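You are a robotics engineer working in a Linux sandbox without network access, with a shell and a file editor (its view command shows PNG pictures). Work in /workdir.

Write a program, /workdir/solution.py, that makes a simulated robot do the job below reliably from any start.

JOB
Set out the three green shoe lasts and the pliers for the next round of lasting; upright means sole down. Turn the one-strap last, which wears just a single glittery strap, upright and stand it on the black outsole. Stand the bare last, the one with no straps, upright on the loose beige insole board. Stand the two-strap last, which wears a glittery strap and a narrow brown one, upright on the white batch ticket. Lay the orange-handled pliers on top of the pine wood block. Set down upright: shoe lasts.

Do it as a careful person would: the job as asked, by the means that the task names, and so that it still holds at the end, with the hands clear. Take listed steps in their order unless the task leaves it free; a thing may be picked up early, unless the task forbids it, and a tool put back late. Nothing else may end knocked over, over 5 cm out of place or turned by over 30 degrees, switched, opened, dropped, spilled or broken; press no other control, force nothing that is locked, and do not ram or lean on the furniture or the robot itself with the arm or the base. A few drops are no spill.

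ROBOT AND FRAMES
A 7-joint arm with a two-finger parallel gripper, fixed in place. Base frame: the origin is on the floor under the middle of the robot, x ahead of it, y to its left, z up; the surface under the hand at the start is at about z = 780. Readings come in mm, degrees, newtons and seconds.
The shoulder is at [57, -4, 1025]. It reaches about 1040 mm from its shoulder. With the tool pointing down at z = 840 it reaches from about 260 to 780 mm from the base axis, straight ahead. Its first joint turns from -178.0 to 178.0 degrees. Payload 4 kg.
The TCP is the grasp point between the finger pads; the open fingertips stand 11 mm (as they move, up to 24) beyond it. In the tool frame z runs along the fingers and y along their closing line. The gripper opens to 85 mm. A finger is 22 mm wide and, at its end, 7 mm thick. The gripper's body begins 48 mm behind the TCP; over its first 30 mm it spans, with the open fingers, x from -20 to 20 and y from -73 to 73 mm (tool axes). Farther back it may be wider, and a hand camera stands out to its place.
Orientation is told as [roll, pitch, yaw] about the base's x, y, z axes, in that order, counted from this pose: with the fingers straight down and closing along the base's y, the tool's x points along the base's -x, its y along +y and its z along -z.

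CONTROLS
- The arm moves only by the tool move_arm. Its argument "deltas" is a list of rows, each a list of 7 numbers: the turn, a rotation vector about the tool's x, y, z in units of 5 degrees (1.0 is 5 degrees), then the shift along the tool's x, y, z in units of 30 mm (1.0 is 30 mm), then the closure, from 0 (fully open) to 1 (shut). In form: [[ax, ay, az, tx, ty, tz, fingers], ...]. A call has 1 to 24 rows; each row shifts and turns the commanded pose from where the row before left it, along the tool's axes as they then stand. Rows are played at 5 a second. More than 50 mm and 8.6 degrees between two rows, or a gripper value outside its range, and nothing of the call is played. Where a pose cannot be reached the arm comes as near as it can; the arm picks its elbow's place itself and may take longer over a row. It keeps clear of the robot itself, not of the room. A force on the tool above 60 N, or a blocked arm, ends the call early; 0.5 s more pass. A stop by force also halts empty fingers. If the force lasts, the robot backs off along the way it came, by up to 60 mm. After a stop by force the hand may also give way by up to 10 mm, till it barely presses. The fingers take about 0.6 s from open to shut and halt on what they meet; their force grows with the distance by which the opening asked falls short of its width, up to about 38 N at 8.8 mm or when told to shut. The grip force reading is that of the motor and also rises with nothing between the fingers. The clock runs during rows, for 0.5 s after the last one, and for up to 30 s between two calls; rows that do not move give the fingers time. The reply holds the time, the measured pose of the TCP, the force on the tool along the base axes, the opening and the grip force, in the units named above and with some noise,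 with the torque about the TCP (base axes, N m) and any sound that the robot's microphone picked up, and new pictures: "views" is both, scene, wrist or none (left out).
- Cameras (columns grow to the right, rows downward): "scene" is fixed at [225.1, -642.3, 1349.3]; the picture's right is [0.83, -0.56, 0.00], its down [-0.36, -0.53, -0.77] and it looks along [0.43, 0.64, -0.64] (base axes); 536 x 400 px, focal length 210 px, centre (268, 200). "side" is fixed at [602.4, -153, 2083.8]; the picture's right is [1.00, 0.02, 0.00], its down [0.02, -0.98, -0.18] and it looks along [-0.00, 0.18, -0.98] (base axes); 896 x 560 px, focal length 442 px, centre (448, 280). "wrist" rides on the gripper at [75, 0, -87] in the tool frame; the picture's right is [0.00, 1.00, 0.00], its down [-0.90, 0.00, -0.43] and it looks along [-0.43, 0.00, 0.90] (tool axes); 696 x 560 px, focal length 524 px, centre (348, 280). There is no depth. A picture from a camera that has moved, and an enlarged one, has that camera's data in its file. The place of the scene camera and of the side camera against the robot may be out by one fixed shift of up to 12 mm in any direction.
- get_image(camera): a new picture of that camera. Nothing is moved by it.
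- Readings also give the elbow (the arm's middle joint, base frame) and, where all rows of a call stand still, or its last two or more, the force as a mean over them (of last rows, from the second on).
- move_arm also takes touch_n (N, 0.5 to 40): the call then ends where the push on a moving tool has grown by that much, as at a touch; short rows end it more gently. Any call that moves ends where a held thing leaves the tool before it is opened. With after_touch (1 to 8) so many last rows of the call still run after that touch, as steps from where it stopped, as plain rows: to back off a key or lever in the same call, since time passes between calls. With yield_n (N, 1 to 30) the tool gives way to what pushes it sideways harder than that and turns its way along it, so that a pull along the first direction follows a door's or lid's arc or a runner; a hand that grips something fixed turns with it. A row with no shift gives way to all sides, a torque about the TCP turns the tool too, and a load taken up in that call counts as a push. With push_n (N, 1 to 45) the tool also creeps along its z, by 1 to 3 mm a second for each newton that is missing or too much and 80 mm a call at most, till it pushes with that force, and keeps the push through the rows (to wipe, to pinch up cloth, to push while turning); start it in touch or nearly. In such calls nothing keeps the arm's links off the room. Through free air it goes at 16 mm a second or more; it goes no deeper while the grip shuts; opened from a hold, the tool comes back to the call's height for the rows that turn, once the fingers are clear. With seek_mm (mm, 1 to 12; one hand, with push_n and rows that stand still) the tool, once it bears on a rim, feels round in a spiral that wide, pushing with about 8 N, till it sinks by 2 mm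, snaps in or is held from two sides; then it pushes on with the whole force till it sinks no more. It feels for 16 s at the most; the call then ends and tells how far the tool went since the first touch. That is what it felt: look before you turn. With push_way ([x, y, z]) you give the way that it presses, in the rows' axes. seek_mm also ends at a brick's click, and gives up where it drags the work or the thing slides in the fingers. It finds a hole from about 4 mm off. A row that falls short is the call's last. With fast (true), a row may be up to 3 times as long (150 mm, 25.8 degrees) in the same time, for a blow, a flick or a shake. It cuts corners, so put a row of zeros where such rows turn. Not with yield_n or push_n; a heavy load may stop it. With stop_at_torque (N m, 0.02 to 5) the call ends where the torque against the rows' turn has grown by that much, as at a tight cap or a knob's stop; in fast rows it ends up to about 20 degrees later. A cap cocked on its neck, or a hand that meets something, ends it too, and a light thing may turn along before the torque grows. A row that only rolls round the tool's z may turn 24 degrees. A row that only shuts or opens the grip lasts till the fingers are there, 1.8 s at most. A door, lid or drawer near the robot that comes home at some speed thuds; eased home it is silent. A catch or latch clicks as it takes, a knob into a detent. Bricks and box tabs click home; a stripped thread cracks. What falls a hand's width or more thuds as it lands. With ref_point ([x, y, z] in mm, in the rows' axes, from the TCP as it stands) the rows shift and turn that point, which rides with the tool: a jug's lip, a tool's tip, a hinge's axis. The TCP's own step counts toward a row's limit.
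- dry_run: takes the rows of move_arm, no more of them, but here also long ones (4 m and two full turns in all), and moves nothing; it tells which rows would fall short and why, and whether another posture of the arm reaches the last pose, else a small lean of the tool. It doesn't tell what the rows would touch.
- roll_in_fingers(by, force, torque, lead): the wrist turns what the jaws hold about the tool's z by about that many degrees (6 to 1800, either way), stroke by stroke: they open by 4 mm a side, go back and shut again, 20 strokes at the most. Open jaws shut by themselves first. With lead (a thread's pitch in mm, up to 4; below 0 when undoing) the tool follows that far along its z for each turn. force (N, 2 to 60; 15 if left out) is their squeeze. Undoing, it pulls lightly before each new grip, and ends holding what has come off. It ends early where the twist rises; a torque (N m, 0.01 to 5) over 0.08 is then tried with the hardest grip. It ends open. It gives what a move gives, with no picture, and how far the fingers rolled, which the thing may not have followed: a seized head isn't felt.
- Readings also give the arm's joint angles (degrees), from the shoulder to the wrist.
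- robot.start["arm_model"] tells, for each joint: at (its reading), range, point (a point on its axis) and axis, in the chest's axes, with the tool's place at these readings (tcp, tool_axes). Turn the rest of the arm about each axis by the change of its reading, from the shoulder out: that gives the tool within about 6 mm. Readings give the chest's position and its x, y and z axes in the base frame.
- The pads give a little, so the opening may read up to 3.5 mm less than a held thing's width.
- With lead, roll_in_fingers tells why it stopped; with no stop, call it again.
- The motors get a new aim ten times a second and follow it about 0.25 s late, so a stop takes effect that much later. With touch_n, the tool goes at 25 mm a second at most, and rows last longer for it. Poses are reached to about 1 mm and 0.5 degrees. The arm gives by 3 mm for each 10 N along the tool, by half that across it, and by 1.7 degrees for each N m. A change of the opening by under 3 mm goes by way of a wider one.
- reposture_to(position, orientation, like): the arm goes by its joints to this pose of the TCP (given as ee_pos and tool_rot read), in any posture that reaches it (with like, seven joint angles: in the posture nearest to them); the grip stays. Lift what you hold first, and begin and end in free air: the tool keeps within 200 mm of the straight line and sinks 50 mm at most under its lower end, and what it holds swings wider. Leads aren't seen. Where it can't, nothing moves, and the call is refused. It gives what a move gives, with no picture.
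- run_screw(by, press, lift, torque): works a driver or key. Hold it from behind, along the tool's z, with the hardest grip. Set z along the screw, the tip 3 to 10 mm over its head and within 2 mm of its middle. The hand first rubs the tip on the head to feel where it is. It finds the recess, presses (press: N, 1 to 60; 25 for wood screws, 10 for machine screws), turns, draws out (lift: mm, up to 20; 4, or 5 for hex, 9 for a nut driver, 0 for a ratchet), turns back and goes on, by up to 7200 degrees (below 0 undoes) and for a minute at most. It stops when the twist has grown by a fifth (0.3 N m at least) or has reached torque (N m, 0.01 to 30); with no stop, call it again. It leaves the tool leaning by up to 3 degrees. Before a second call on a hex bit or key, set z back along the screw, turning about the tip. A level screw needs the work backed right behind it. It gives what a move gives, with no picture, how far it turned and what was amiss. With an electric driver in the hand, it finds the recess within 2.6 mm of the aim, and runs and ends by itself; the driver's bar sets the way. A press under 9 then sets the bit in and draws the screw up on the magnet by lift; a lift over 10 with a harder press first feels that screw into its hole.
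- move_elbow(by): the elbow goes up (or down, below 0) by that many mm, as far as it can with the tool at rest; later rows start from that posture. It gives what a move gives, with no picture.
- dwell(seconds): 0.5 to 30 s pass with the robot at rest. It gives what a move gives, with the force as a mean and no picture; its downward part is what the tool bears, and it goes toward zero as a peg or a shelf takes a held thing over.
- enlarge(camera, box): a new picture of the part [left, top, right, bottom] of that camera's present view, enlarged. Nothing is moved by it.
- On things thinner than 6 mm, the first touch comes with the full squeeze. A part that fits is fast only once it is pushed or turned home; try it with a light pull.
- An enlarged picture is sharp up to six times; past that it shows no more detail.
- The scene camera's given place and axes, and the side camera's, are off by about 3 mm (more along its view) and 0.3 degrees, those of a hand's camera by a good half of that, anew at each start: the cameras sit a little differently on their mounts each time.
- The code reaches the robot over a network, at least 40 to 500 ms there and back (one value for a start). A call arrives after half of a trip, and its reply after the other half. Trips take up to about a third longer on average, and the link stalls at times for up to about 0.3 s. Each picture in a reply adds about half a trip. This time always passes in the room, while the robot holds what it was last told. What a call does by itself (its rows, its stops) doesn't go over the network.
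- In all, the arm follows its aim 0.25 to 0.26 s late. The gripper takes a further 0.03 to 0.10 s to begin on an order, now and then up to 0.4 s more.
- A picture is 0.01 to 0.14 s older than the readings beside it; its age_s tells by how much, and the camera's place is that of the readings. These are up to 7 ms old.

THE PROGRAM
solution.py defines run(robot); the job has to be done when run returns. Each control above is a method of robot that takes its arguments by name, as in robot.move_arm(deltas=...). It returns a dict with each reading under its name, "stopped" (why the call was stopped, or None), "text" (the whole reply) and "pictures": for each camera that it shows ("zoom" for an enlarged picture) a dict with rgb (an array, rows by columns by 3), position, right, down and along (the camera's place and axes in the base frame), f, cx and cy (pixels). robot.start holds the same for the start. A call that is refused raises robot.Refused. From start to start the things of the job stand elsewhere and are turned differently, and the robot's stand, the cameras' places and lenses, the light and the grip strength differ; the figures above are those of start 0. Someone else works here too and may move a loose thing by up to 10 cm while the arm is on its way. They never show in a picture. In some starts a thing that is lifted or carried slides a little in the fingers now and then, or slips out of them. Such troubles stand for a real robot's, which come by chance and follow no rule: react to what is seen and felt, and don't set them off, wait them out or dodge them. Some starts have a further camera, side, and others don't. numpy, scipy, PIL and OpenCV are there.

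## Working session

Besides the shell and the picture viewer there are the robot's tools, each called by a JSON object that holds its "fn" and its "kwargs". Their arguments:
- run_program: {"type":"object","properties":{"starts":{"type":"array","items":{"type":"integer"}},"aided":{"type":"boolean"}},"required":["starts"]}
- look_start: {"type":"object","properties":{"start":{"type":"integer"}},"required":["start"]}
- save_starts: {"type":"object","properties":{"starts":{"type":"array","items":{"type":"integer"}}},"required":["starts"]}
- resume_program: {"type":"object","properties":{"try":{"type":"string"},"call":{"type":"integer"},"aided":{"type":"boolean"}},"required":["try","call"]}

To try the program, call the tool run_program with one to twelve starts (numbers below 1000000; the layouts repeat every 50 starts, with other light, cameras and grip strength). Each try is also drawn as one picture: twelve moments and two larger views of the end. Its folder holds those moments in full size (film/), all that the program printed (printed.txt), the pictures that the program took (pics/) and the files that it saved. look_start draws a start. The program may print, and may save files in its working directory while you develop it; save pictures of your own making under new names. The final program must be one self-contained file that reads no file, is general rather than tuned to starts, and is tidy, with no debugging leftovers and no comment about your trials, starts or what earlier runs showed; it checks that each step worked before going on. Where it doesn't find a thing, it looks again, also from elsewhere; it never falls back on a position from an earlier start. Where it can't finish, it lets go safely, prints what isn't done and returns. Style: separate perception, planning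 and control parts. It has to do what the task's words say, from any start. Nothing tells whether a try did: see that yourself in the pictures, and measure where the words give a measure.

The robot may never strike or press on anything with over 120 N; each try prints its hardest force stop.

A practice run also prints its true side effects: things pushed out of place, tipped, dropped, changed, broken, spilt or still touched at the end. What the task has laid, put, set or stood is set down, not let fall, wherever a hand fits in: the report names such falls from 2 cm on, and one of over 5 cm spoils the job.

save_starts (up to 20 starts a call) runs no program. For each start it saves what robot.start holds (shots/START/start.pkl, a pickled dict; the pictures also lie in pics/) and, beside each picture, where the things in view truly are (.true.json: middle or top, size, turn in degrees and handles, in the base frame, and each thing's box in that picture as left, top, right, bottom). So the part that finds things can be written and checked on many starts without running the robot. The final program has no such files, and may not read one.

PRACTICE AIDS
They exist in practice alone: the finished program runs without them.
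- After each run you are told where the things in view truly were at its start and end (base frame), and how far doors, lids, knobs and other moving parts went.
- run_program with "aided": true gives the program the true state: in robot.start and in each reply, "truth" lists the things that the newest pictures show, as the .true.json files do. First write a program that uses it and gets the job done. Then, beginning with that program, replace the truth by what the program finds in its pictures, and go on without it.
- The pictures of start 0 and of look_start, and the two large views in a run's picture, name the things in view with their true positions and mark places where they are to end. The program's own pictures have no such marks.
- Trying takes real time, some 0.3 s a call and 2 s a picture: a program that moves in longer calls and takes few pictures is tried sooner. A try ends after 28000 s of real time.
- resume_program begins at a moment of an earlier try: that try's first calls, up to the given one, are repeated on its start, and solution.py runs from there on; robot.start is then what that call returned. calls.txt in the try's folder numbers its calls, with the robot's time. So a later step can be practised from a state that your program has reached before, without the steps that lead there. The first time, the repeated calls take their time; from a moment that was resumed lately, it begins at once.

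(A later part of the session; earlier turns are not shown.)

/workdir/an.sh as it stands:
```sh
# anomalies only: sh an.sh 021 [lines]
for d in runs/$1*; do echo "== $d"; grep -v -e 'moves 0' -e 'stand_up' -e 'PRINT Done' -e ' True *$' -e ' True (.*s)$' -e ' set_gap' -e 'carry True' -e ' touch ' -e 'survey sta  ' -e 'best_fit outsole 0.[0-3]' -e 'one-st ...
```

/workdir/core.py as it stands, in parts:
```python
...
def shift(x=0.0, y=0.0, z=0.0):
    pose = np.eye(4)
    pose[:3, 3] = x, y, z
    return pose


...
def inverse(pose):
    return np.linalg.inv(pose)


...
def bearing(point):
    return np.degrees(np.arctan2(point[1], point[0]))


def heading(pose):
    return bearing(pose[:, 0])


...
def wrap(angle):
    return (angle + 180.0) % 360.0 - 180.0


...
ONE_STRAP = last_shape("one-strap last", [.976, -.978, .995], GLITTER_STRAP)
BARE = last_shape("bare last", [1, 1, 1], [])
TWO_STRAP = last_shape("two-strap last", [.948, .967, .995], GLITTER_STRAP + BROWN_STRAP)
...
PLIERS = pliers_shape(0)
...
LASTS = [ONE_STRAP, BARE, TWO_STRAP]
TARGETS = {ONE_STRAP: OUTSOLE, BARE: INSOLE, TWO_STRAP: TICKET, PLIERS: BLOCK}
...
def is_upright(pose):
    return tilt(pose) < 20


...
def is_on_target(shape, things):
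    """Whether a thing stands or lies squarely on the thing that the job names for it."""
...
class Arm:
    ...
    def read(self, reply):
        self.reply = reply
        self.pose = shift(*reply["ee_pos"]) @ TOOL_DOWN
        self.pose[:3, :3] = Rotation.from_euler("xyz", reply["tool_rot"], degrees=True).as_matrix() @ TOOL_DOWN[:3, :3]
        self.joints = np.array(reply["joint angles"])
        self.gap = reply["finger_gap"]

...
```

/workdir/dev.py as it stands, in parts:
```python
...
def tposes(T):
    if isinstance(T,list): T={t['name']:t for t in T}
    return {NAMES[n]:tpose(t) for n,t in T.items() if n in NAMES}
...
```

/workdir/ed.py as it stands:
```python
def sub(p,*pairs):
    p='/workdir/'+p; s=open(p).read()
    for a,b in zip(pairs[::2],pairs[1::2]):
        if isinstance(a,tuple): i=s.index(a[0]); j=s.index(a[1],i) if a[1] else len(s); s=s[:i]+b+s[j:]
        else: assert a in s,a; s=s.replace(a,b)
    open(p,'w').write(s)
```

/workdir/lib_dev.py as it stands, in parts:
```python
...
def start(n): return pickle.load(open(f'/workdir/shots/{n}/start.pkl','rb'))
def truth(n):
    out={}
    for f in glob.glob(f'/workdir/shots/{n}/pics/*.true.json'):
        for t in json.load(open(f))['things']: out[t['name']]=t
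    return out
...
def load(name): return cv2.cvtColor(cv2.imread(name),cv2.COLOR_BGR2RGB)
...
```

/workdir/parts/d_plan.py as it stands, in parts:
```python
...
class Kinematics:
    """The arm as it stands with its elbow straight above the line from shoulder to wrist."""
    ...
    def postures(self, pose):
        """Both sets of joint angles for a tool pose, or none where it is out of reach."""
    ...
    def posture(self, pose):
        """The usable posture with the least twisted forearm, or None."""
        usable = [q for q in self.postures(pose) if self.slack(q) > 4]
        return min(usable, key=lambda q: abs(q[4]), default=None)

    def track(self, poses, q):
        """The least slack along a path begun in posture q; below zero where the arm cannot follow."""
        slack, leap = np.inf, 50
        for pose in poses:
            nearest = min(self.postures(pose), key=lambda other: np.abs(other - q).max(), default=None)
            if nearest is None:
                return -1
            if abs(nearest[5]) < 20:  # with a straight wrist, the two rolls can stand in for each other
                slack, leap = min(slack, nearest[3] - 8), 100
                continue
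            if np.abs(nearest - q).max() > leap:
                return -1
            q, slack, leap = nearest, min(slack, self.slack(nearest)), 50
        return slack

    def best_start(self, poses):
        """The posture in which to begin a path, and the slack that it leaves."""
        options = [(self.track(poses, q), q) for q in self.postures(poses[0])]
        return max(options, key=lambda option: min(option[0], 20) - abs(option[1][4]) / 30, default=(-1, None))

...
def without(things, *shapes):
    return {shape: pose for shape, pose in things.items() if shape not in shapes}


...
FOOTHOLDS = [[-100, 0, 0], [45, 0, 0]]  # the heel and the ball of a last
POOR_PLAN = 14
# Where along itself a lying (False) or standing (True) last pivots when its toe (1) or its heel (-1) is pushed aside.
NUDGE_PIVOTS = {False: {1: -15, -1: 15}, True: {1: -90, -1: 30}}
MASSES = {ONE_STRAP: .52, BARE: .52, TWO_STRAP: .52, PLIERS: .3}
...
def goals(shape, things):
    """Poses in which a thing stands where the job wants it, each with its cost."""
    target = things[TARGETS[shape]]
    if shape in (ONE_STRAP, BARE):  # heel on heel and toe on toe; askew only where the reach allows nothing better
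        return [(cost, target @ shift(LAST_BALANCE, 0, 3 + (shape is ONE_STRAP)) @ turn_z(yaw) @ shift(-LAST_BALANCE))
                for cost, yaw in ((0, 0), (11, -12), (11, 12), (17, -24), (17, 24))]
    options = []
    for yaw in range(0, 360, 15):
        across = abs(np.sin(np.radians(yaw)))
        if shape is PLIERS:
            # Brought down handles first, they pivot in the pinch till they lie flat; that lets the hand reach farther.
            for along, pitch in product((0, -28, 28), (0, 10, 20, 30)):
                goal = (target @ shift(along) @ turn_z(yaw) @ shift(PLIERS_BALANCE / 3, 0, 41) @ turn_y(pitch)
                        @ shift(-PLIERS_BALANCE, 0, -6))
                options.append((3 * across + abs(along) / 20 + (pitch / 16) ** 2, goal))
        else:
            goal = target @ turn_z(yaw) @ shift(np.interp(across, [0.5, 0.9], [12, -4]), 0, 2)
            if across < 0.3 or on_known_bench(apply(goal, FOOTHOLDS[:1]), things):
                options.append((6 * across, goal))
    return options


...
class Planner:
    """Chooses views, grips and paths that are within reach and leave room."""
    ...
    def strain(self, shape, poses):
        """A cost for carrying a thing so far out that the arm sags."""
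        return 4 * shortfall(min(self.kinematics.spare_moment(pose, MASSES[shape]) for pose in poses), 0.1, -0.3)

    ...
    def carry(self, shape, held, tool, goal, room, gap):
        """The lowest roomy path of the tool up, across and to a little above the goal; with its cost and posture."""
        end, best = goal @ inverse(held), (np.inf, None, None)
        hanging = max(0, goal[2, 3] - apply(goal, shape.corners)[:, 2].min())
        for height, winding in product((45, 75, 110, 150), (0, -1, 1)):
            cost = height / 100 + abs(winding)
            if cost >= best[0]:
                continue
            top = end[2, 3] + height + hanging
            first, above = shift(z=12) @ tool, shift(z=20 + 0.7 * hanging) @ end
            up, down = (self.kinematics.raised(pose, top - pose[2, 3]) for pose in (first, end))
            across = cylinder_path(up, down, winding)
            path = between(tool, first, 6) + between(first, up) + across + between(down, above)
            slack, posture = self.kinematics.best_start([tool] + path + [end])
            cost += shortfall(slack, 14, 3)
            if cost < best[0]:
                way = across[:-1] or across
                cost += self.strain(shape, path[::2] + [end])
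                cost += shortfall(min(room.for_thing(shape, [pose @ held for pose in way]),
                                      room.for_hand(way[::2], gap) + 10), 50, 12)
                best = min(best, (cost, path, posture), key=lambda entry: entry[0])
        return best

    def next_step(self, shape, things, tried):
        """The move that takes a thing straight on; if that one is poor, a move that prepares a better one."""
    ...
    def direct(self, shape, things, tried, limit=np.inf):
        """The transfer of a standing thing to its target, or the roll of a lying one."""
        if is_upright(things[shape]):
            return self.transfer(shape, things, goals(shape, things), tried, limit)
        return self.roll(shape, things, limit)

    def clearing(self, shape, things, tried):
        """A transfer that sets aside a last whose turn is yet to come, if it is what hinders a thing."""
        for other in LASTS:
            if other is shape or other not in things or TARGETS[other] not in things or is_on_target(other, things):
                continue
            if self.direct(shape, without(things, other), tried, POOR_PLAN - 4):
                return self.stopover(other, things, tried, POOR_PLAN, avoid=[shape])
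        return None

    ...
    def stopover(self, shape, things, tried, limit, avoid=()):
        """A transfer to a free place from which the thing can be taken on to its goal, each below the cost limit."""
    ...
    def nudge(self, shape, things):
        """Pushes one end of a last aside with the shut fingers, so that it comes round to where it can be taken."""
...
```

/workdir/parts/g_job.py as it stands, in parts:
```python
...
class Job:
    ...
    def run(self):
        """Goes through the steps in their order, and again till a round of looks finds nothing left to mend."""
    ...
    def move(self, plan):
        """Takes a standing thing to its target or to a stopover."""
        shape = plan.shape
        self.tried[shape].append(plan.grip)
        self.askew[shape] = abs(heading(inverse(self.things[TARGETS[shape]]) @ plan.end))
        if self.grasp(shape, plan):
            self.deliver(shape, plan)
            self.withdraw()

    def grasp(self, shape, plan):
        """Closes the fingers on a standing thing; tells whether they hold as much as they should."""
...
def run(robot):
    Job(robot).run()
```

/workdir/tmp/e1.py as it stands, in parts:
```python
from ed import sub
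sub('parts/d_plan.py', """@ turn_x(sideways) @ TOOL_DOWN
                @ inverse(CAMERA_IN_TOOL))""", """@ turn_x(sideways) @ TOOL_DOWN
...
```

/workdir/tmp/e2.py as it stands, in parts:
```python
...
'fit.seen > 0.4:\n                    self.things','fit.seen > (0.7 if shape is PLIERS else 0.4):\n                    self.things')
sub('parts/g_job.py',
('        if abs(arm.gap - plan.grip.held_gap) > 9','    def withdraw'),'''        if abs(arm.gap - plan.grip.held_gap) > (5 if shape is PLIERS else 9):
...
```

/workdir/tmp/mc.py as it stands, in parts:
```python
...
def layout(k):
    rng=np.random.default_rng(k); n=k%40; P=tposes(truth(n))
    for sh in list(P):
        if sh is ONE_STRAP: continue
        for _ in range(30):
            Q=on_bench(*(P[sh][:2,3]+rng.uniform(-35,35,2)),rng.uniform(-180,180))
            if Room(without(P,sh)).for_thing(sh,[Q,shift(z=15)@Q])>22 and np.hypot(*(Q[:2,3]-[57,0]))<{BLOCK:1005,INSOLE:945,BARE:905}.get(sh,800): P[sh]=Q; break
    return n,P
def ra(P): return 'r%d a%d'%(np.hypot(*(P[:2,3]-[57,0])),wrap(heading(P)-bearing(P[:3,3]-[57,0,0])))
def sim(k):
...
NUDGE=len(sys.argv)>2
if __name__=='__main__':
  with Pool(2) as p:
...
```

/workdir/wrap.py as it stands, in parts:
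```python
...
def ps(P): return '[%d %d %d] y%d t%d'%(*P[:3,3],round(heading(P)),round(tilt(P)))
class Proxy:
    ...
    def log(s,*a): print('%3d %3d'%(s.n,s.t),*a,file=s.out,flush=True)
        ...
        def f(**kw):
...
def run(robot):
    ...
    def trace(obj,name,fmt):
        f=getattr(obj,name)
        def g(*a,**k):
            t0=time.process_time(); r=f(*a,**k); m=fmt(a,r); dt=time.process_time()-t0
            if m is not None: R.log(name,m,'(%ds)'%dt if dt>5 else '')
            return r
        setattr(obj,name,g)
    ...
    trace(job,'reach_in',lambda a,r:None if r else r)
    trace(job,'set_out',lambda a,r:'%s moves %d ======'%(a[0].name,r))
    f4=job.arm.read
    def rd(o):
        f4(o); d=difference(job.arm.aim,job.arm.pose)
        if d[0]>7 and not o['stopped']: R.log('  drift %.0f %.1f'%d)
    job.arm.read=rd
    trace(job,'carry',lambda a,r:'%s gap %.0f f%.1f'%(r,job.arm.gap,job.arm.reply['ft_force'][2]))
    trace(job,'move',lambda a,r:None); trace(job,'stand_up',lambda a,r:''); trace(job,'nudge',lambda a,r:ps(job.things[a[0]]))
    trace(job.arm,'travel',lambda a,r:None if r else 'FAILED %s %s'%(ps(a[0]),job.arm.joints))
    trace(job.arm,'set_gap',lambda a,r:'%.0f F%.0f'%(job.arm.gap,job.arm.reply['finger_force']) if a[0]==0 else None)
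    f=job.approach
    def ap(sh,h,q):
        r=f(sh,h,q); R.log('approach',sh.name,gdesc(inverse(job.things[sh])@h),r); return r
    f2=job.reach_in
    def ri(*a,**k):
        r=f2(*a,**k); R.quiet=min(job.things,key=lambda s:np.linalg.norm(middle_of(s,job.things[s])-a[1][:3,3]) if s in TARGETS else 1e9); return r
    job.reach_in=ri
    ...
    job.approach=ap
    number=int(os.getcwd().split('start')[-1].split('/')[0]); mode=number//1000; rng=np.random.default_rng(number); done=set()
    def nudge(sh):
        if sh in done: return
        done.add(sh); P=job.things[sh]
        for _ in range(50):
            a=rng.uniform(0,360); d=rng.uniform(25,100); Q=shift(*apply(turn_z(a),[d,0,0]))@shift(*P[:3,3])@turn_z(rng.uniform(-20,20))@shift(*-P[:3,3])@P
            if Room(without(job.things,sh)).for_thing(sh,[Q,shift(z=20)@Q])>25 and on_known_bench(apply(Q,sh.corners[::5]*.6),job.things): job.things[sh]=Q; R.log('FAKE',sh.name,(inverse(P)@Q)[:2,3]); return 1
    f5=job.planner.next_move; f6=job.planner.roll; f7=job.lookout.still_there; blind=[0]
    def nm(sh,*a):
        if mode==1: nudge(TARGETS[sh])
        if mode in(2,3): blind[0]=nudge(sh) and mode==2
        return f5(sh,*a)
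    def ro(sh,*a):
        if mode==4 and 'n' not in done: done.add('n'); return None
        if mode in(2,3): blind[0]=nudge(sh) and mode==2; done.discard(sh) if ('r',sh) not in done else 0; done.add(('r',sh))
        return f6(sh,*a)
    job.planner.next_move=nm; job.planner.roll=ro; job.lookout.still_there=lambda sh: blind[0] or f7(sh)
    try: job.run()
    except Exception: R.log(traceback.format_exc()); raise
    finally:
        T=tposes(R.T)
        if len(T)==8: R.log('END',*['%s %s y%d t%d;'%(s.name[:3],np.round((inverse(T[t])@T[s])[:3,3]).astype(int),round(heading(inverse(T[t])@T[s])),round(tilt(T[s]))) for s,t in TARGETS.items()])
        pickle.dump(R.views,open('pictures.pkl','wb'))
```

```bash
cd /workdir && cat > tmp/e.py <<'EOF'
from ed import sub
sub('parts/d_plan.py',
'''            if other is shape or other not in things or TARGETS[other] not in things or is_on_target(other, things):
                continue
            if self.direct(shape, without(things, other), tried, POOR_PLAN - 4):
''','''            waits = other is not shape and {other, TARGETS[other]} <= set(things) and not is_on_target(other, things, 24)
            if waits and self.direct(shape, without(things, other), tried, POOR_PLAN - 4):
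''',
'''        for other in LASTS:
            waits = other is not shape and {other, TARGETS[other]} <= set(things) and not is_on_target(other, things, 24)
''','''        for other in without(things, shape).keys() & LASTS:
            waits = TARGETS[other] in things and not is_on_target(other, things, MOST_ASKEW)
''',
'for other in without(things, shape).keys() & LASTS:','for other in (last for last in LASTS if last in without(things, shape)):',
'((0, 0), (11, -12), (11, 12), (17, -24), (17, 24))','((0, 0), (11, -12), (11, 12), (17, -MOST_ASKEW), (17, MOST_ASKEW))',
'POOR_PLAN = 14\n','POOR_PLAN = 14\nMOST_ASKEW = 24\n')
sub('parts/g_job.py',
'''        self.askew[shape] = abs(heading(inverse(self.things[TARGETS[shape]]) @ plan.end))
        if self.grasp(shape, plan):
''','''        if self.grasp(shape, plan):
            self.askew[shape] = min(MOST_ASKEW, abs(heading(inverse(self.things[TARGETS[shape]]) @ plan.end)))
''')
sub('wrap.py',
'''    def ap(sh,h,q):
        r=f(sh,h,q); R.log('approach',sh.name,gdesc(inverse(job.things[sh])@h),r); return r''',
'''    def ap(p):
        sh=p.shape; r=f(p); R.log('approach',sh.name,gdesc(inverse(job.things[sh])@p.hover),type(p).__name__,'c%d'%getattr(p,'cost',0),r); return r''',
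"ps(job.things[a[0]]))\n    trace(job.arm,'travel'","ps(job.things[a[0].shape]))\n    trace(job.arm,'travel'",
('    f5=job.planner.next_move','    try: job.run()'),
'''    f5=job.planner.next_step; f7=job.lookout.still_there; blind=[0]
    def nm(sh,*a):
        up=is_upright(job.things[sh])
        if mode==1 and up: nudge(TARGETS[sh])
        if mode in(2,3):
            blind[0]=nudge(sh) and mode==2
            if not up and ('r',sh) not in done: done.discard(sh); done.add(('r',sh))
        if mode==5 and not up and 'c' not in done:
            done.add('c'); return job.planner.stopover(TWO_STRAP,*a,POOR_PLAN,avoid=[sh])
        if mode==5 and not up and 'd' not in done:
            done.add('d'); return job.planner.stopover(TWO_STRAP,*a,POOR_PLAN,avoid=[sh])
        return f5(sh,*a)
    job.planner.next_step=nm; job.lookout.still_there=lambda sh: blind[0] or f7(sh)
    if mode==6:
        g0=core.goals; core.goals=lambda sh,th: [(0,g) for _,g in g0(sh,th)[3+number%2:4+number%2]] if sh in (ONE_STRAP,BARE) else g0(sh,th)
    if mode==7:
        g1=core.grips; off=[5,-7][number%2]; core.grips=lambda sh: [(c,g._replace(pose=shift(off)@g.pose)) for c,g in g1(sh)] if sh is PLIERS else g1(sh)
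''')
EOF
./py tmp/e.py; awk 'length>120{print FILENAME": "FNR}' parts/*.py
cat > tmp/p.py <<'EOF'
from dev import *
from tmp.s import Pool,time
def gdesc(g):
    z=-g[:3,2]; return 'l%d s%d %s'%(round(np.degrees(np.arcsin(z[0]))),round(np.degrees(np.arctan2(z[1],z[2]))),'T' if g[0,0]>0 else 'H')
def ra(P): return 'r%d a%d'%(np.hypot(*(P[:2,3]-[57,0])),wrap(heading(P)-bearing(P[:3,3]-[57,0,0])))
def simulate(n,P,name):
    pl=Planner(Kinematics(start(n))); s=''; t0=time.time(); tried={x:[] for x in TARGETS}
    for sh in TARGETS:
        ev=''; p0=P[sh]
        for _ in range(7):
            r=pl.next_step(sh,P,tried)
            if r is None: ev+=' NONE'; P[sh]=goals(sh,P)[0][1]; break
            P[r.shape]=r.end
            if r.shape is not sh: ev+=' clear %s c%d'%(r.shape.name[:3],r.cost)
            elif isinstance(r,Nudge): ev+=' nudge '+ra(r.end)
            elif isinstance(r,Roll): ev+=' roll c%d'%r.cost if r.cost>=12 else ''
            else:
                done=any(np.allclose(r.end,g) for _,g in goals(sh,P)); ask=round(heading(inverse(P[TARGETS[sh]])@r.end))*(sh in(ONE_STRAP,BARE))
                if not done: ev+=' via c%d'%r.cost
                elif r.cost>=14 or ask: ev+=' c%d %s%s'%(r.cost,gdesc(r.grip.pose),' ASK%d'%ask if ask else '')
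                if done: break
        else: ev+=' LOOP'; P[sh]=goals(sh,P)[0][1]
        if ev: s+=' |%s %s->%s%s'%(sh.name[:3],ra(p0),ra(P[TARGETS[sh]]),ev)
    return s and '%s%s %ds'%(name,s,time.time()-t0)
def one(n): return simulate(n,tposes(truth(n)),n)
if __name__=='__main__':
  cv2.setNumThreads(1)
  with Pool(2) as p:
    for s in p.imap(one,eval(sys.argv[1])):
        if s: print(s,flush=True)
EOF
python - <<'EOF'
s=open('/workdir/tmp/mc.py').read()
i=s.index('def ra(P)'); j=s.index("if __name__")
s=s[:i]+"def sim(k): return simulate(*layout(k),k)\n"+s[j:]
open('/workdir/tmp/mc.py','w').write(s)
EOF
time ./py tmp/p.py 'range(40)'
```

```text
7 |bar r896 a-28->r581 a125 via c5 5s
8 |pli r675 a-50->r976 a-4 via c1 14s
16 |bar r628 a-129->r935 a-11 via c1 11s
20 |bar r842 a-50->r677 a169 via c6 5s
28 |bar r845 a30->r604 a174 via c3 5s
30 |bar r841 a80->r578 a-149 nudge r856 a109 c14 l30 s20 H 9s
32 |pli r694 a67->r990 a131 via c0 c15 l32 s-2 H 67s
35 |pli r540 a-28->r969 a120 c15 l24 s-1 H 39s
37 |pli r700 a2->r858 a-26 via c0 19s
39 |bar r840 a91->r519 a-159 nudge r855 a121 8s
real	2m42.723s
user	5m17.353s
sys	0m0.491s
```

{"fn": "run_program", "kwargs": {"starts": [39,30,5002,6006,7012,7013], "aided": true}}

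```text
start 39: the program ran to its end; ended at 460 s after 157 calls; force stops 0; side effects: none; picture: runs/051_start39/film.png
truly, at the start (base frame, mm): one-strap shoe last middle [660.0, 530.0, 812.0], turned -116.0 degrees; right outsole middle [305.0, 287.0, 782.0], turned 142.0 degrees; left-foot bare last middle [153.0, 835.0, 830.0], turned 175.0 degrees; left insole board middle [130.0, 514.0, 804.0], turned -78.0 degrees; two-strap shoe last middle [385.0, 591.0, 832.0], turned 123.0 degrees; batch ticket middle [498.0, 279.0, 781.0], turned -56.0 degrees; lasting pliers middle [534.0, 125.0, 787.0], turned -148.0 degrees; pine test block middle [824.0, 393.0, 797.0], turned 71.0 degrees
truly, at the end (base frame, mm): one-strap shoe last middle [306.0, 286.0, 836.0], turned 142.0 degrees; right outsole middle [305.0, 287.0, 782.0], turned 142.0 degrees; left-foot bare last middle [130.0, 513.0, 835.0], turned -78.0 degrees; left insole board middle [130.0, 514.0, 804.0], turned -78.0 degrees; two-strap shoe last middle [490.0, 289.0, 833.0], turned 124.0 degrees; batch ticket middle [498.0, 279.0, 781.0], turned -56.0 degrees; lasting pliers middle [820.0, 380.0, 822.0], turned -109.0 degrees; pine test block middle [824.0, 393.0, 797.0], turned 71.0 degrees; pliers handle middle [833.0, 379.0, 821.0], turned to 0.0 degrees (shut 0.0, open 32.0); medium heel band middle [931.0, 526.0, 804.0]
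truly, parts that move: pliers handle turns from 0 (shut) to 32 (open) degrees: 1.5 at the start, -0 to 1.5 on the way, 0 at the end; stapler trigger turns from 0 (shut) to 24 (open) degrees: -0 at the start, -0 to -0 on the way, -0 at the end; safety foot slides from 0 (shut) to 5 (open) mm: -0 at the start, -0 to -0 on the way, -0 at the end; magazine cover slides from 0 (shut) to 105 (open) mm: 0 at the start, 0 to 0 on the way, 0 at the end; staple carton flap turns from 0 (shut) to 88 (open) degrees: 86 at the start, 86 to 86 on the way, 86 at the end; stand pin turns from 0 (shut) to 360 (open) degrees: 0 at the start, 0 to 0 on the way, 0 at the end
Done: the three lasts and the pliers are set out.

start 30: the program ran to its end; ended at 413 s after 156 calls; force stops 0; side effects: none; picture: runs/051_start30/film.png
truly, at the start (base frame, mm): one-strap shoe last middle [660.0, 530.0, 812.0], turned -116.0 degrees; right outsole middle [341.0, 246.0, 782.0], turned 120.0 degrees; left-foot bare last middle [175.0, 833.0, 830.0], turned 162.0 degrees; left insole board middle [52.0, 578.0, 804.0], turned -59.0 degrees; two-strap shoe last middle [373.0, 687.0, 832.0], turned 41.0 degrees; batch ticket middle [472.0, 306.0, 781.0], turned -34.0 degrees; lasting pliers middle [568.0, 130.0, 787.0], turned -138.0 degrees; pine test block middle [858.0, 224.0, 797.0], turned -4.0 degrees; pliers handle middle [580.0, 122.0, 786.0], turned to 1.5 degrees (shut 0.0, open 32.0); air stapler middle [787.0, -70.0, 801.0], turned 144.0 degrees
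truly, at the end (base frame, mm): one-strap shoe last middle [340.0, 250.0, 836.0], turned 120.0 degrees; right outsole middle [341.0, 246.0, 782.0], turned 120.0 degrees; left-foot bare last middle [53.0, 575.0, 835.0], turned -60.0 degrees; left insole board middle [52.0, 578.0, 804.0], turned -59.0 degrees; two-strap shoe last middle [465.0, 309.0, 833.0], turned 145.0 degrees; batch ticket middle [471.0, 306.0, 781.0], turned -34.0 degrees; lasting pliers middle [848.0, 225.0, 822.0], turned 178.0 degrees; pine test block middle [858.0, 224.0, 797.0], turned -4.0 degrees; pliers handle middle [851.0, 212.0, 821.0], turned to 0.0 degrees (shut 0.0, open 32.0); air stapler middle [787.0, -70.0, 801.0], turned 144.0 degrees; safety foot middle [877.0, -11.0, 796.0], slid to -0.0 (shut 0.0, open 5.0); magazine cover middle [829.0, -128.0, 799.0], slid to 0.0 (shut 0.0, open 105.0); air coupler middle [722.0, -167.0, 800.0], turned 144.0 degrees
truly, parts that move: pliers handle turns from 0 (shut) to 32 (open) degrees: 1.5 at the start, -0 to 1.5 on the way, 0 at the end; safety foot slides from 0 (shut) to 5 (open) mm: -0 at the start, -0 to -0 on the way, -0 at the end; magazine cover slides from 0 (shut) to 105 (open) mm: 0 at the start, 0 to 0 on the way, 0 at the end; staple carton flap turns from 0 (shut) to 88 (open) degrees: 86 at the start, 86 to 86 on the way, 86 at the end
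Done: the three lasts and the pliers are set out.

start 5002: the program ran to its end; ended at 531 s after 175 calls; force stops 0; side effects: none; picture: runs/051_start5002/film.png
truly, at the start (base frame, mm): one-strap shoe last middle [731.0, 389.0, 812.0], turned -116.0 degrees; right outsole middle [431.0, 107.0, 782.0], turned 111.0 degrees; left-foot bare last middle [351.0, 602.0, 830.0], turned 117.0 degrees; left insole board middle [184.0, 356.0, 804.0], turned 136.0 degrees; two-strap shoe last middle [517.0, 431.0, 832.0], turned 36.0 degrees; batch ticket middle [584.0, 173.0, 781.0], turned -45.0 degrees; lasting pliers middle [698.0, -26.0, 787.0], turned -102.0 degrees; pine test block middle [892.0, 214.0, 797.0], turned 83.0 degrees; pliers handle middle [713.0, -25.0, 786.0], turned to 1.5 degrees (shut 0.0, open 32.0)
truly, at the end (base frame, mm): one-strap shoe last middle [430.0, 105.0, 836.0], turned 111.0 degrees; right outsole middle [431.0, 107.0, 782.0], turned 111.0 degrees; left-foot bare last middle [185.0, 357.0, 834.0], turned 136.0 degrees; left insole board middle [183.0, 356.0, 804.0], turned 136.0 degrees; two-strap shoe last middle [579.0, 181.0, 833.0], turned 135.0 degrees; batch ticket middle [584.0, 173.0, 781.0], turned -45.0 degrees; lasting pliers middle [884.0, 208.0, 822.0], turned -143.0 degrees; pine test block middle [892.0, 214.0, 797.0], turned 83.0 degrees; pliers handle middle [894.0, 200.0, 821.0], turned to -0.0 degrees (shut 0.0, open 32.0)
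truly, parts that move: pliers handle turns from 0 (shut) to 32 (open) degrees: 1.5 at the start, -0 to 1.5 on the way, -0 at the end; stapler trigger turns from 0 (shut) to 24 (open) degrees: -0 at the start, -0 to -0 on the way, -0 at the end; magazine cover slides from 0 (shut) to 105 (open) mm: 0 at the start, 0 to 0 on the way, 0 at the end
Done: the three lasts and the pliers are set out.

start 6006: the program ran to its end; ended at 354 s after 130 calls; force stops 0; side effects: none; picture: runs/051_start6006/film.png
truly, at the start (base frame, mm): one-strap shoe last middle [742.0, -293.0, 812.0], turned -161.0 degrees; right outsole middle [313.0, -272.0, 782.0], turned -81.0 degrees; left-foot bare last middle [652.0, 320.0, 830.0], turned 100.0 degrees; left insole board middle [401.0, 184.0, 804.0], turned 42.0 degrees; two-strap shoe last middle [668.0, -17.0, 832.0], turned 66.0 degrees; batch ticket middle [459.0, -308.0, 781.0], turned 36.0 degrees; lasting pliers middle [350.0, -578.0, 787.0], turned 22.0 degrees; pine test block middle [679.0, -492.0, 797.0], turned -114.0 degrees
truly, at the end (base frame, mm): one-strap shoe last middle [304.0, -270.0, 836.0], turned -105.0 degrees; right outsole middle [313.0, -272.0, 782.0], turned -81.0 degrees; left-foot bare last middle [408.0, 175.0, 836.0], turned 18.0 degrees; left insole board middle [402.0, 184.0, 804.0], turned 42.0 degrees; two-strap shoe last middle [448.0, -315.0, 833.0], turned -144.0 degrees; batch ticket middle [459.0, -309.0, 781.0], turned 36.0 degrees; lasting pliers middle [679.0, -484.0, 822.0], turned 97.0 degrees; pine test block middle [679.0, -492.0, 797.0], turned -114.0 degrees; pliers handle middle [667.0, -489.0, 821.0], turned to 0.0 degrees (shut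 0.0, open 32.0)
truly, parts that move: pliers handle turns from 0 (shut) to 32 (open) degrees: 1.5 at the start, -0 to 1.5 on the way, 0 at the end; stapler trigger turns from 0 (shut) to 24 (open) degrees: -0 at the start, -0 to -0 on the way, -0 at the end; magazine cover slides from 0 (shut) to 105 (open) mm: 0 at the start, 0 to 0 on the way, 0 at the end; safety foot slides from 0 (shut) to 5 (open) mm: -0 at the start, -0 to -0 on the way, -0 at the end; staple carton flap turns from 0 (shut) to 88 (open) degrees: 86 at the start, 86 to 86 on the way, 86 at the end
Done: the three lasts and the pliers are set out.

start 7012: the program ran to its end; ended at 385 s after 139 calls; force stops 0; side effects: none; picture: runs/051_start7012/film.png
truly, at the start (base frame, mm): one-strap shoe last middle [696.0, 424.0, 812.0], turned -116.0 degrees; right outsole middle [322.0, 260.0, 782.0], turned 47.0 degrees; left-foot bare last middle [334.0, 679.0, 830.0], turned -12.0 degrees; left insole board middle [137.0, 480.0, 804.0], turned -178.0 degrees; two-strap shoe last middle [568.0, 568.0, 832.0], turned 37.0 degrees; batch ticket middle [460.0, 120.0, 781.0], turned 142.0 degrees; lasting pliers middle [589.0, -71.0, 787.0], turned 116.0 degrees; pine test block middle [758.0, 132.0, 797.0], turned 150.0 degrees; pliers handle middle [578.0, -80.0, 786.0], turned to 1.5 degrees (shut 0.0, open 32.0)
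truly, at the end (base frame, mm): one-strap shoe last middle [323.0, 264.0, 836.0], turned 47.0 degrees; right outsole middle [322.0, 260.0, 782.0], turned 47.0 degrees; left-foot bare last middle [134.0, 481.0, 835.0], turned -178.0 degrees; left insole board middle [136.0, 479.0, 804.0], turned -178.0 degrees; two-strap shoe last middle [453.0, 126.0, 833.0], turned 142.0 degrees; batch ticket middle [456.0, 121.0, 781.0], turned 142.0 degrees; lasting pliers middle [742.0, 142.0, 822.0], turned 151.0 degrees; pine test block middle [758.0, 132.0, 797.0], turned 150.0 degrees; pliers handle middle [739.0, 130.0, 821.0], turned to 0.0 degrees (shut 0.0, open 32.0); air stapler middle [823.0, -176.0, 801.0], turned 144.0 degrees; stapler trigger middle [844.0, -156.0, 800.0], turned to -0.0 degrees (shut 0.0, open 24.0)
truly, parts that move: pliers handle turns from 0 (shut) to 32 (open) degrees: 1.5 at the start, -0 to 1.5 on the way, 0 at the end; stapler trigger turns from 0 (shut) to 24 (open) degrees: -0 at the start, -0 to -0 on the way, -0 at the end; magazine cover slides from 0 (shut) to 105 (open) mm: 0 at the start, 0 to 0 on the way, 0 at the end; safety foot slides from 0 (shut) to 5 (open) mm: -0 at the start, -0 to -0 on the way, -0 at the end; staple carton flap turns from 0 (shut) to 88 (open) degrees: 86 at the start, 86 to 86 on the way, 86 at the end
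Done: the three lasts and the pliers are set out.

start 7013: the program ran to its end; ended at 374 s after 141 calls; force stops 0; side effects: none; picture: runs/051_start7013/film.png
truly, at the start (base frame, mm): one-strap shoe last middle [601.0, -590.0, 812.0], turned 154.0 degrees; right outsole middle [379.0, -231.0, 782.0], turned 1.0 degrees; left-foot bare last middle [811.0, -224.0, 830.0], turned 54.0 degrees; left insole board middle [637.0, -107.0, 804.0], turned -151.0 degrees; two-strap shoe last middle [650.0, -401.0, 832.0], turned -48.0 degrees; batch ticket middle [385.0, -443.0, 781.0], turned -135.0 degrees; lasting pliers middle [130.0, -504.0, 787.0], turned 48.0 degrees; pine test block middle [292.0, -787.0, 797.0], turned -46.0 degrees
truly, at the end (base frame, mm): one-strap shoe last middle [379.0, -235.0, 836.0], turned 2.0 degrees; right outsole middle [379.0, -231.0, 782.0], turned 1.0 degrees; left-foot bare last middle [641.0, -109.0, 834.0], turned -151.0 degrees; left insole board middle [636.0, -107.0, 804.0], turned -151.0 degrees; two-strap shoe last middle [379.0, -453.0, 833.0], turned -135.0 degrees; batch ticket middle [385.0, -443.0, 781.0], turned -135.0 degrees; lasting pliers middle [313.0, -797.0, 822.0], turned 90.0 degrees; pine test block middle [292.0, -787.0, 797.0], turned -46.0 degrees; pliers handle middle [300.0, -800.0, 821.0], turned to -0.0 degrees (shut 0.0, open 32.0); air stapler middle [1.0, -717.0, 801.0], turned 54.0 degrees; stapler trigger middle [21.0, -738.0, 800.0], turned to -0.0 degrees (shut 0.0, open 24.0); safety foot middle [60.0, -806.0, 796.0], slid to -0.0 (shut 0.0, open 5.0); magazine cover middle [-58.0, -758.0, 799.0], slid to 0.0 (shut 0.0, open 105.0); air coupler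 middle [-96.0, -651.0, 800.0], turned 54.0 degrees; staple carton middle [-80.0, -795.0, 791.0], turned 168.0 degrees
truly, parts that move: pliers handle turns from 0 (shut) to 32 (open) degrees: 1.5 at the start, -0 to 1.5 on the way, -0 at the end; stapler trigger turns from 0 (shut) to 24 (open) degrees: -0 at the start, -0 to -0 on the way, -0 at the end; safety foot slides from 0 (shut) to 5 (open) mm: -0 at the start, -0 to -0 on the way, -0 at the end; magazine cover slides from 0 (shut) to 105 (open) mm: 0 at the start, 0 to 0 on the way, 0 at the end; staple carton flap turns from 0 (shut) to 88 (open) degrees: 86 at the start, 86 to 86 on the way, 86 at the end
Done: the three lasts and the pliers are set out.
```

```bash
cd /workdir && sh an.sh 051 12; grep -h -A5 "approach pliers" runs/051_start701?/log.txt | cut -c1-120; grep -h -e Nudge -e nudge -A2 runs/051_start3?/log.txt | cut -c1-140; (time ./py tmp/mc.py 'range(200)') > tmp/mc2.txt 2>&1 &
```

```text
== runs/051_start30
 22  46 survey sta ; out err [ 5.5 -0.3  0. ] 0 (35s)
 68 193 nudge [177 848 780] y-167 t0 
 80 226 nudge [173 862 780] y-145 t0 
107 291 set_out bare last moves 3 (18s)
156 413 END one [ 4 -1  4] y0 t0; bar [ 3 -1  5] y-1 t0; two [-7 -1  0] y179 t0; pli [-10   0  35] y-178 t0;
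== runs/051_start39
 69 213 nudge [152 850 780] y-154 t0 
 94 276 set_out bare last moves 2 (9s)
123 363   reposture
157 459 END one [-1  0  4] y0 t0; bar [1 0 5] y0 t0; two [-13  -1   0] y180 t0; pli [-14   0  35] y-180 t0;
== runs/051_start5002
 77 236 set_out one moves 3 (15s)
111 337   OUT OF REACH [569, 204, 899] [74, 90, 120, 102, -85, 89, -175]
111 337   drift 68 20.9
111 337 carry False gap 67 f-5.9 
145 444 set_out two moves 2 (10s)
175 530 END one [-2  2  4] y0 t0; bar [-1 -2  4] y0 t0; two [-9  2  0] y180 t0; pli [-7  7 35] y134 t0;
== runs/051_start6006
130 354 END one [-3 -9  4] y-24 t0; bar [ -2 -11   6] y-24 t0; two [-12   2   0] y-180 t0; pli [-7 -3 35] y-149 t0;
== runs/051_start7012
 19  56   drift 7 0.3
101 292   TRUE batch ticket [460, 120, 781] 142.0 -> [456, 122, 781] 142.0 1
129 358 best_fit pliers 0.75 seen 0.90 [741 143 815] y152 t0 d11 
139 384 END one [4 2 4] y0 t0; bar [ 2 -2  5] y0 t0; two [ 5 -2  0] y0 t0; pli [19 -1 35] y1 t0;
== runs/051_start7013
141 374 END one [ 0 -4  4] y1 t0; bar [-3  4  4] y0 t0; two [11  3  0] y0 t0; pli [22  8 35] y136 t0;
114 318 approach pliers l8 s0 H Transfer c0 True
118 329 set_gap 39 F31 
122 343 carry True gap 37 f-3.3 
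124 347   touch [762.3, 127.5, 841.9] [-1.5, -0.3, -2.0] 36.8 [([742.0, 143.0, 822.0], 1)]
129 358 best_fit pliers 0.75 seen 0.90 [741 143 815] y152 t0 d11 
129 358 set_out pliers moves 1 ====== (5s)
--
116 306 approach pliers l24 s-1 H Transfer c5 True
120 317 set_gap 36 F30 
124 334 carry True gap 36 f-2.8 
126 338   touch [310.0, -815.7, 841.0] [0.3, 0.8, -0.9] 36.1 [([313.0, -797.0, 822.0], 1)]
132 352 set_out pliers moves 1 ====== 
134 357 set_out one-strap last moves 0 ====== 
 62 176 approach bare last l-3 s30 T Nudge c0 True
 63 179 set_gap 0 F22 
 68 193 nudge [177 848 780] y-167 t0 
 74 209 approach bare last l12 s44 H Nudge c0 True
 75 211 set_gap 0 F24 
 80 226 nudge [173 862 780] y-145 t0 
 89 242 approach bare last l40 s14 H Transfer c9 True
 92 251 set_gap 71 F28 
--
 63 194 approach bare last l5 s45 H Nudge c0 True
 64 197 set_gap 0 F20 
 69 213 nudge [152 850 780] y-154 t0 
 77 229 approach bare last l30 s20 T Transfer c11 True
 80 238 set_gap 72 F28 
```

```bash
cd /workdir && sed -n 1,60p runs/051_start5002/log.txt | cut -c1-150 | awk '$1>=96'; ls runs/051_start5002; sed -n 103,113p runs/051_start5002/calls.txt | cut -c1-260
```

```text
 96 288 set_out bare last moves 1 ====== 
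102 304 approach two-strap last l30 s0 T Transfer c1 True
105 313 set_gap 67 F37 
111 337   OUT OF REACH [569.0, 204.7, 899.0] [74.7, 90.2, 120.2, 102.1, -85.7, 89.7, -175.3]
111 337   drift 68 20.9
111 337 carry False gap 67 f-5.9 
116 357 carry True gap 67 f-7.3 
117 362   touch [344.4, 413.4, 825.3] [0.2, -1.2, -2.5] 67.3 [([358.0, 400.0, 832.0], 0)]
128 391 approach two-strap last l20 s0 H Transfer c1 True
131 400 set_gap 66 F38 
137 426 carry True gap 66 f-5.8 
138 429   touch [594.5, 164.0, 828.3] [-0.3, 0.1, -5.5] 66.1 [([578.0, 181.0, 833.0], 1)]
145 444 set_out two-strap last moves 2 ====== (10s)
151 460 approach pliers l24 s-1 H Transfer c4 True
155 472 set_gap 39 F38 
159 488 carry True gap 39 f-3.1 
161 493   touch [895.1, 213.5, 842.4] [-0.4, 0.0, -1.0] 38.4 [([884.0, 208.0, 822.0], 1)]
166 503 set_out pliers moves 1 ====== (7s)
168 509 set_out one-strap last moves 0 ====== 
170 514 set_out bare last moves 0 ====== 
172 520 set_out two-strap last moves 0 ====== 
174 527 set_out pliers moves 0 ====== 
175 530 PRINT Done: the three lasts and the pliers are set out.
175 530 END one [-2  2  4] y0 t0; bar [-1 -2  4] y0 t0; two [-9  2  0] y180 t0; pli [-7  7 35] y134 t0;
calls.txt
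film
film.png
log.txt
pics
pictures.pkl
printed.txt
solution.py
103 308.1 s move_arm
104 311.8 s move_arm
105 313.6 s move_arm
106 318.0 s move_arm
107 322.4 s move_arm
108 326.9 s move_arm
109 331.3 s move_arm
110 335.9 s move_arm
111 337.2 s move_arm
112 341.6 s move_arm
113 346.0 s move_arm
```

View /workdir/runs/051_start5002/film.png

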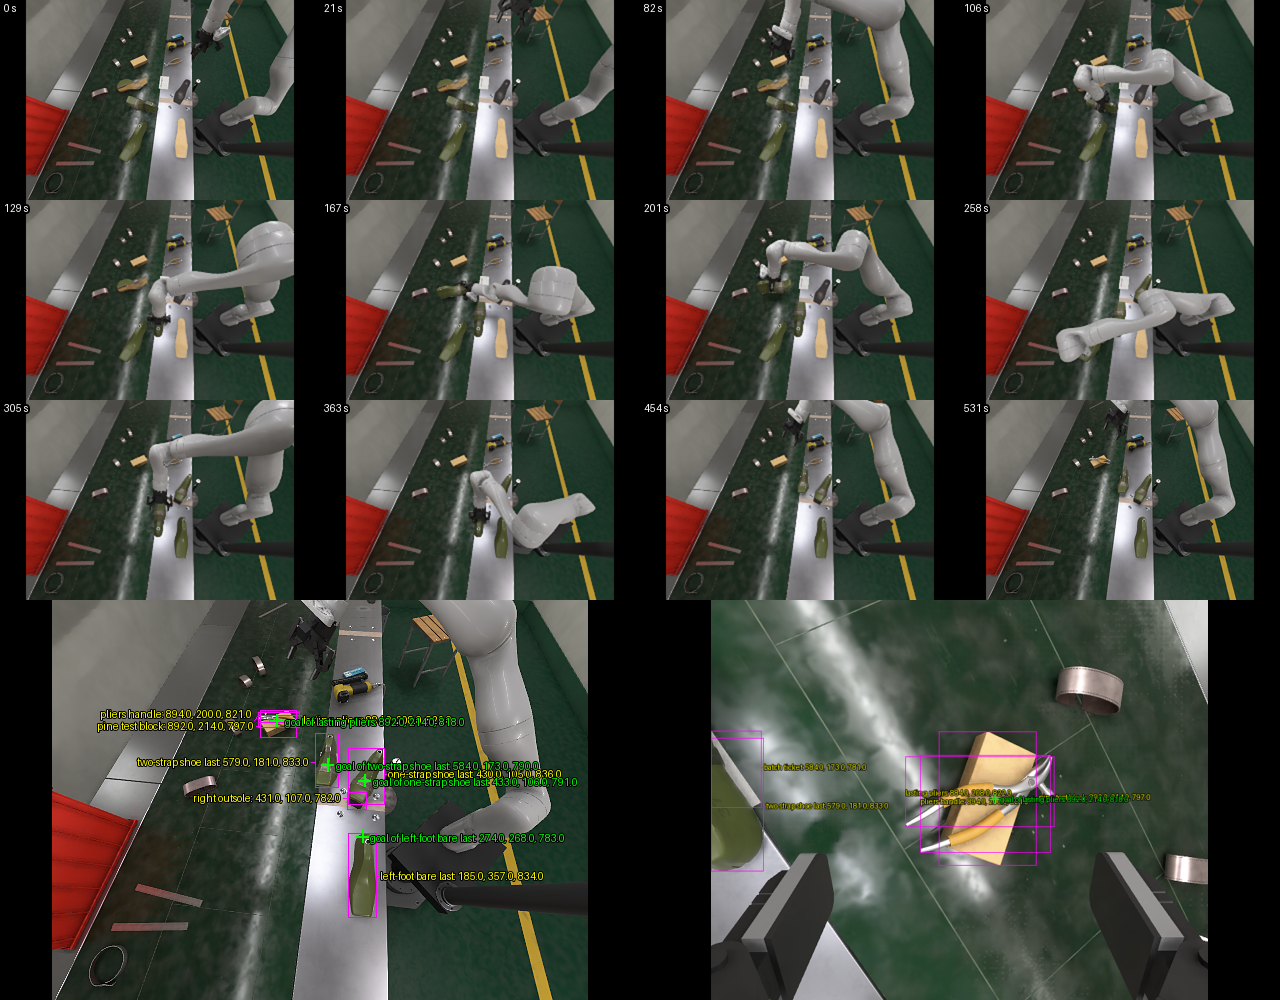

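```bash
cd /workdir && cat > tmp/k3.py <<'EOF'
from tmp.p import *
V=pickle.load(open('runs/051_start5002/pictures.pkl','rb'))
T={}
for n,pics,tr,gap in V:
    if n<=102:
        for t in tr or []: T[t['name']]=t
P=tposes({k:v for k,v in T.items() if k in NAMES}); K=Kinematics(start(2)); pl=Planner(K)
r=pl.next_step(TWO_STRAP,P,{x:[] for x in TARGETS}); print(gdesc(r.grip.pose),r.cost,r.posture.round(),len(r.path))
q=r.posture
for p in r.path[::4]:
    q=min(K.postures(p),key=lambda o:np.abs(o-q).max()); print(p[:3,3].round(),q.round())
for n,pics,tr,gap in V:
    if 96<=n<=104: w=pics['wrist']; print(n,np.round(w['position']),np.round(w['right'],2))
print(K.limits)
EOF
PYTHONPATH=/workdir:$PYTHONPATH python tmp/k3.py
```

```text
l30 s0 T 1.3925276399154565 [ 32.  36.   0.  85. -31.  70. -61.] 36
[345. 414. 827.] [ 38.  44.   0.  93. -37.  55. -55.]
[345. 414. 880.] [ 38.  39.   0.  91. -34.  61. -60.]
[378. 396. 900.] [ 34.  33.   0.  98. -39.  52. -71.]
[420. 368. 900.] [ 31.  29.   0. 107. -46.  37. -84.]
[459. 336. 900.] [  31.   25.    0.  114.  -47.   21. -106.]
[497. 300. 900.] [  34.   24.    0.  116.   -7.   10. -170.]
[531. 259. 900.] [  36.   26.    0.  112. -137.  -20.  -65.]
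[562. 215. 900.] [  37.   31.    0.  103. -136.  -36.  -88.]
[590. 167. 900.] [  33.   37.    0.   90. -142.  -53. -102.]
96 [ 184.  354. 1221.] [ 0.5  0.9 -0.1]
98 [ 360.  400. 1220.] [ 0.7  0.8 -0.1]
100 [ 587.  173. 1170.] [ 1.   0.3 -0.1]
102 [463. 308. 969.] [-0.7 -0.7  0. ]
[[-175.  175.]
 [-126.  126.]
 [-175.  175.]
 [   2.  145.]
 [-175.  175.]
 [-117.  117.]
 [-175.  175.]]
```

```bash
cd /workdir && cat tmp/mc2.txt; cat > tmp/e.py <<'EOF'
from ed import sub
sub('parts/d_plan.py',
'''                return -1
            q, slack, leap''','''                return -1
            if nearest[5] * q[5] < 0:  # the wrist has to bend through, and the arm may prefer to wind itself up
                slack = min(slack, 6)
            q, slack, leap''')
EOF
cat > tmp/k4.py <<'EOF'
from tmp.p import *
def flips(K,path,q):
    n=0; m=99
    for p in path:
        o=min(K.postures(p),key=lambda o:np.abs(o-q).max()); m=min(m,abs(o[5]))
        if abs(o[5])>=20: n+=o[5]*q[5]<0; q=o
    return n,int(m)
def one(n):
    P=tposes(truth(n)); pl=Planner(Kinematics(start(n))); s=''; tried={x:[] for x in TARGETS}
    for sh in LASTS:
        for _ in range(4):
            r=pl.next_step(sh,P,tried); P[r.shape]=r.end
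            f=flips(pl.kinematics,[r.hover]+r.path+list(getattr(r,'away',[])),r.posture)
            if f[1]<20: s+=' %s %s c%d %s'%(sh.name[:3],type(r).__name__,getattr(r,'cost',0),f)
            if is_on_target(sh,P,24): break
    return s and str(n)+s
if __name__=='__main__':
    for n in range(0,40):
        s=one(n)
        if s: print(s,flush=True)
EOF
time ./py tmp/k4.py
```

```text
0 |bar r799 a119->r776 a-45 via c2 9s
3 |one r752 a-149->r344 a94 clear two c1 29s
4 |bar r757 a-77->r766 a79 via c5 12s
5 |one r745 a-145->r341 a-119 clear two c3 28s
0 one Roll c2 (np.int64(1), 5)
1 one Roll c4 (np.int64(1), 13) one Transfer c0 (np.int64(0), 18)
2 one Roll c2 (np.int64(1), 2)
3 one Roll c4 (np.int64(1), 10)
4 one Roll c1 (np.int64(1), 6)
5 one Roll c5 (np.int64(1), 6)
6 one Roll c1 (np.int64(1), 6)
7 one Roll c0 (np.int64(1), 4) one Transfer c1 (np.int64(0), 17)
8 one Roll c1 (np.int64(1), 6)
9 one Roll c4 (np.int64(1), 4) bar Transfer c1 (np.int64(0), 12)
10 one Roll c4 (np.int64(1), 10)
11 one Roll c0 (np.int64(1), 4)
12 one Roll c0 (np.int64(1), 3)
13 one Roll c2 (np.int64(1), 8)
14 one Roll c0 (np.int64(1), 6)
15 one Roll c1 (np.int64(0), 18) one Transfer c13 (np.int64(1), 7)
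16 one Roll c1 (np.int64(1), 14) bar Transfer c7 (np.int64(0), 16)
17 one Roll c1 (np.int64(1), 3)
18 one Roll c2 (np.int64(1), 9)
19 one Roll c0 (np.int64(1), 4)
20 one Roll c2 (np.int64(1), 7)
21 one Roll c0 (np.int64(1), 4) one Transfer c1 (np.int64(0), 18)
22 one Roll c0 (np.int64(1), 10)
23 one Roll c0 (np.int64(1), 15)
24 one Roll c0 (np.int64(1), 4) bar Transfer c1 (np.int64(0), 16)
25 one Roll c0 (np.int64(1), 6)
26 one Roll c1 (np.int64(1), 14) bar Transfer c2 (np.int64(0), 16)
27 one Roll c5 (np.int64(1), 4)
28 one Roll c1 (np.int64(0), 16)
29 one Roll c1 (np.int64(1), 3)
30 one Roll c0 (np.int64(0), 15) bar Transfer c14 (np.int64(0), 19)
31 one Roll c1 (np.int64(1), 14) one Transfer c2 (np.int64(0), 17) bar Transfer c5 (np.int64(1), 11) two Transfer c3 (np.int64(0), 19)
32 one Roll c1 (np.int64(1), 12)
33 one Roll c1 (np.int64(1), 6)
34 one Roll c0 (np.int64(1), 4)
35 one Roll c3 (np.int64(1), 12)
36 one Roll c6 (np.int64(1), 15)
37 one Roll c3 (np.int64(1), 12)
38 one Roll c0 (np.int64(1), 4)
39 one Roll c2 (np.int64(1), 7) bar Nudge c0 (np.int64(0), 3) bar Transfer c8 (np.int64(1), 2)
real	3m55.742s
user	2m35.061s
sys	0m0.296s
```

```bash
cd /workdir && cat > tmp/e.py <<'EOF'
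from ed import sub
sub('parts/d_plan.py',
'''    def best_start(self''','''    def straightens(self, poses):
        """Whether the wrist comes nearly straight on a path; the arm may then wind itself up to a limit."""
        return any(abs(q[5]) < 14 for pose in poses for q in self.postures(pose))

    def best_start(self''',
'cost += self.strain(shape, path[::2] + [end])','cost += self.strain(shape, path[::2] + [end]) + 4 * self.kinematics.straightens(path)')
EOF
./py tmp/e.py; sleep 540; cat tmp/mc2.txt
```

```text
0 |bar r799 a119->r776 a-45 via c2 9s
3 |one r752 a-149->r344 a94 clear two c1 29s
4 |bar r757 a-77->r766 a79 via c5 12s
5 |one r745 a-145->r341 a-119 clear two c3 28s
7 |bar r874 a75->r603 a16 NONE 16s
8 |pli r668 a28->r985 a138 via c0 28s
10 |one r752 a-149->r440 a103 clear two c0 31s
13 |one r786 a-162->r404 a142 clear two c1 29s
16 |bar r664 a154->r934 a25 via c1 20s
20 |bar r871 a114->r648 a-103 via c15 25s
26 |bar r833 a-142->r729 a66 via c3 8s
27 |one r763 a-145->r342 a-152 clear two c0 23s
28 |bar r882 a-64->r574 a77 nudge r902 a-50 c15 l-52 s-7 T 18s
32 |pli r667 a53->r959 a-61 via c0 21s
33 |one r713 a-140->r363 a-124 clear two c0 27s
35 |one r752 a-149->r349 a-15 clear two c2 |pli r535 a76->r992 a-144 c15 l32 s-2 T 77s
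36 |one r752 a-149->r337 a129 clear two c0 57s
37 |bar r781 a-173->r670 a-23 via c1 5s
40 |bar r797 a123->r748 a-24 via c1 9s
42 |one r752 a-149->r406 a114 clear two c0 17s
43 |one r752 a-149->r379 a176 clear two c0 17s
44 |one r771 a-165->r307 a137 via c3 |bar r769 a-144->r763 a-37 via c3 18s
48 |pli r691 a-177->r996 a-22 c14 l32 s-2 H 27s
50 |one r752 a-149->r388 a-55 clear two c0 21s
53 |bar r823 a77->r609 a-171 nudge r865 a49 via c7 18s
56 |one r785 a-172->r432 a13 roll c13 |bar r594 a-5->r932 a82 NONE 152s
58 |bar r856 a-117->r850 a-3 via c11 12s
60 |bar r879 a-48->r711 a-126 via c9 10s
```

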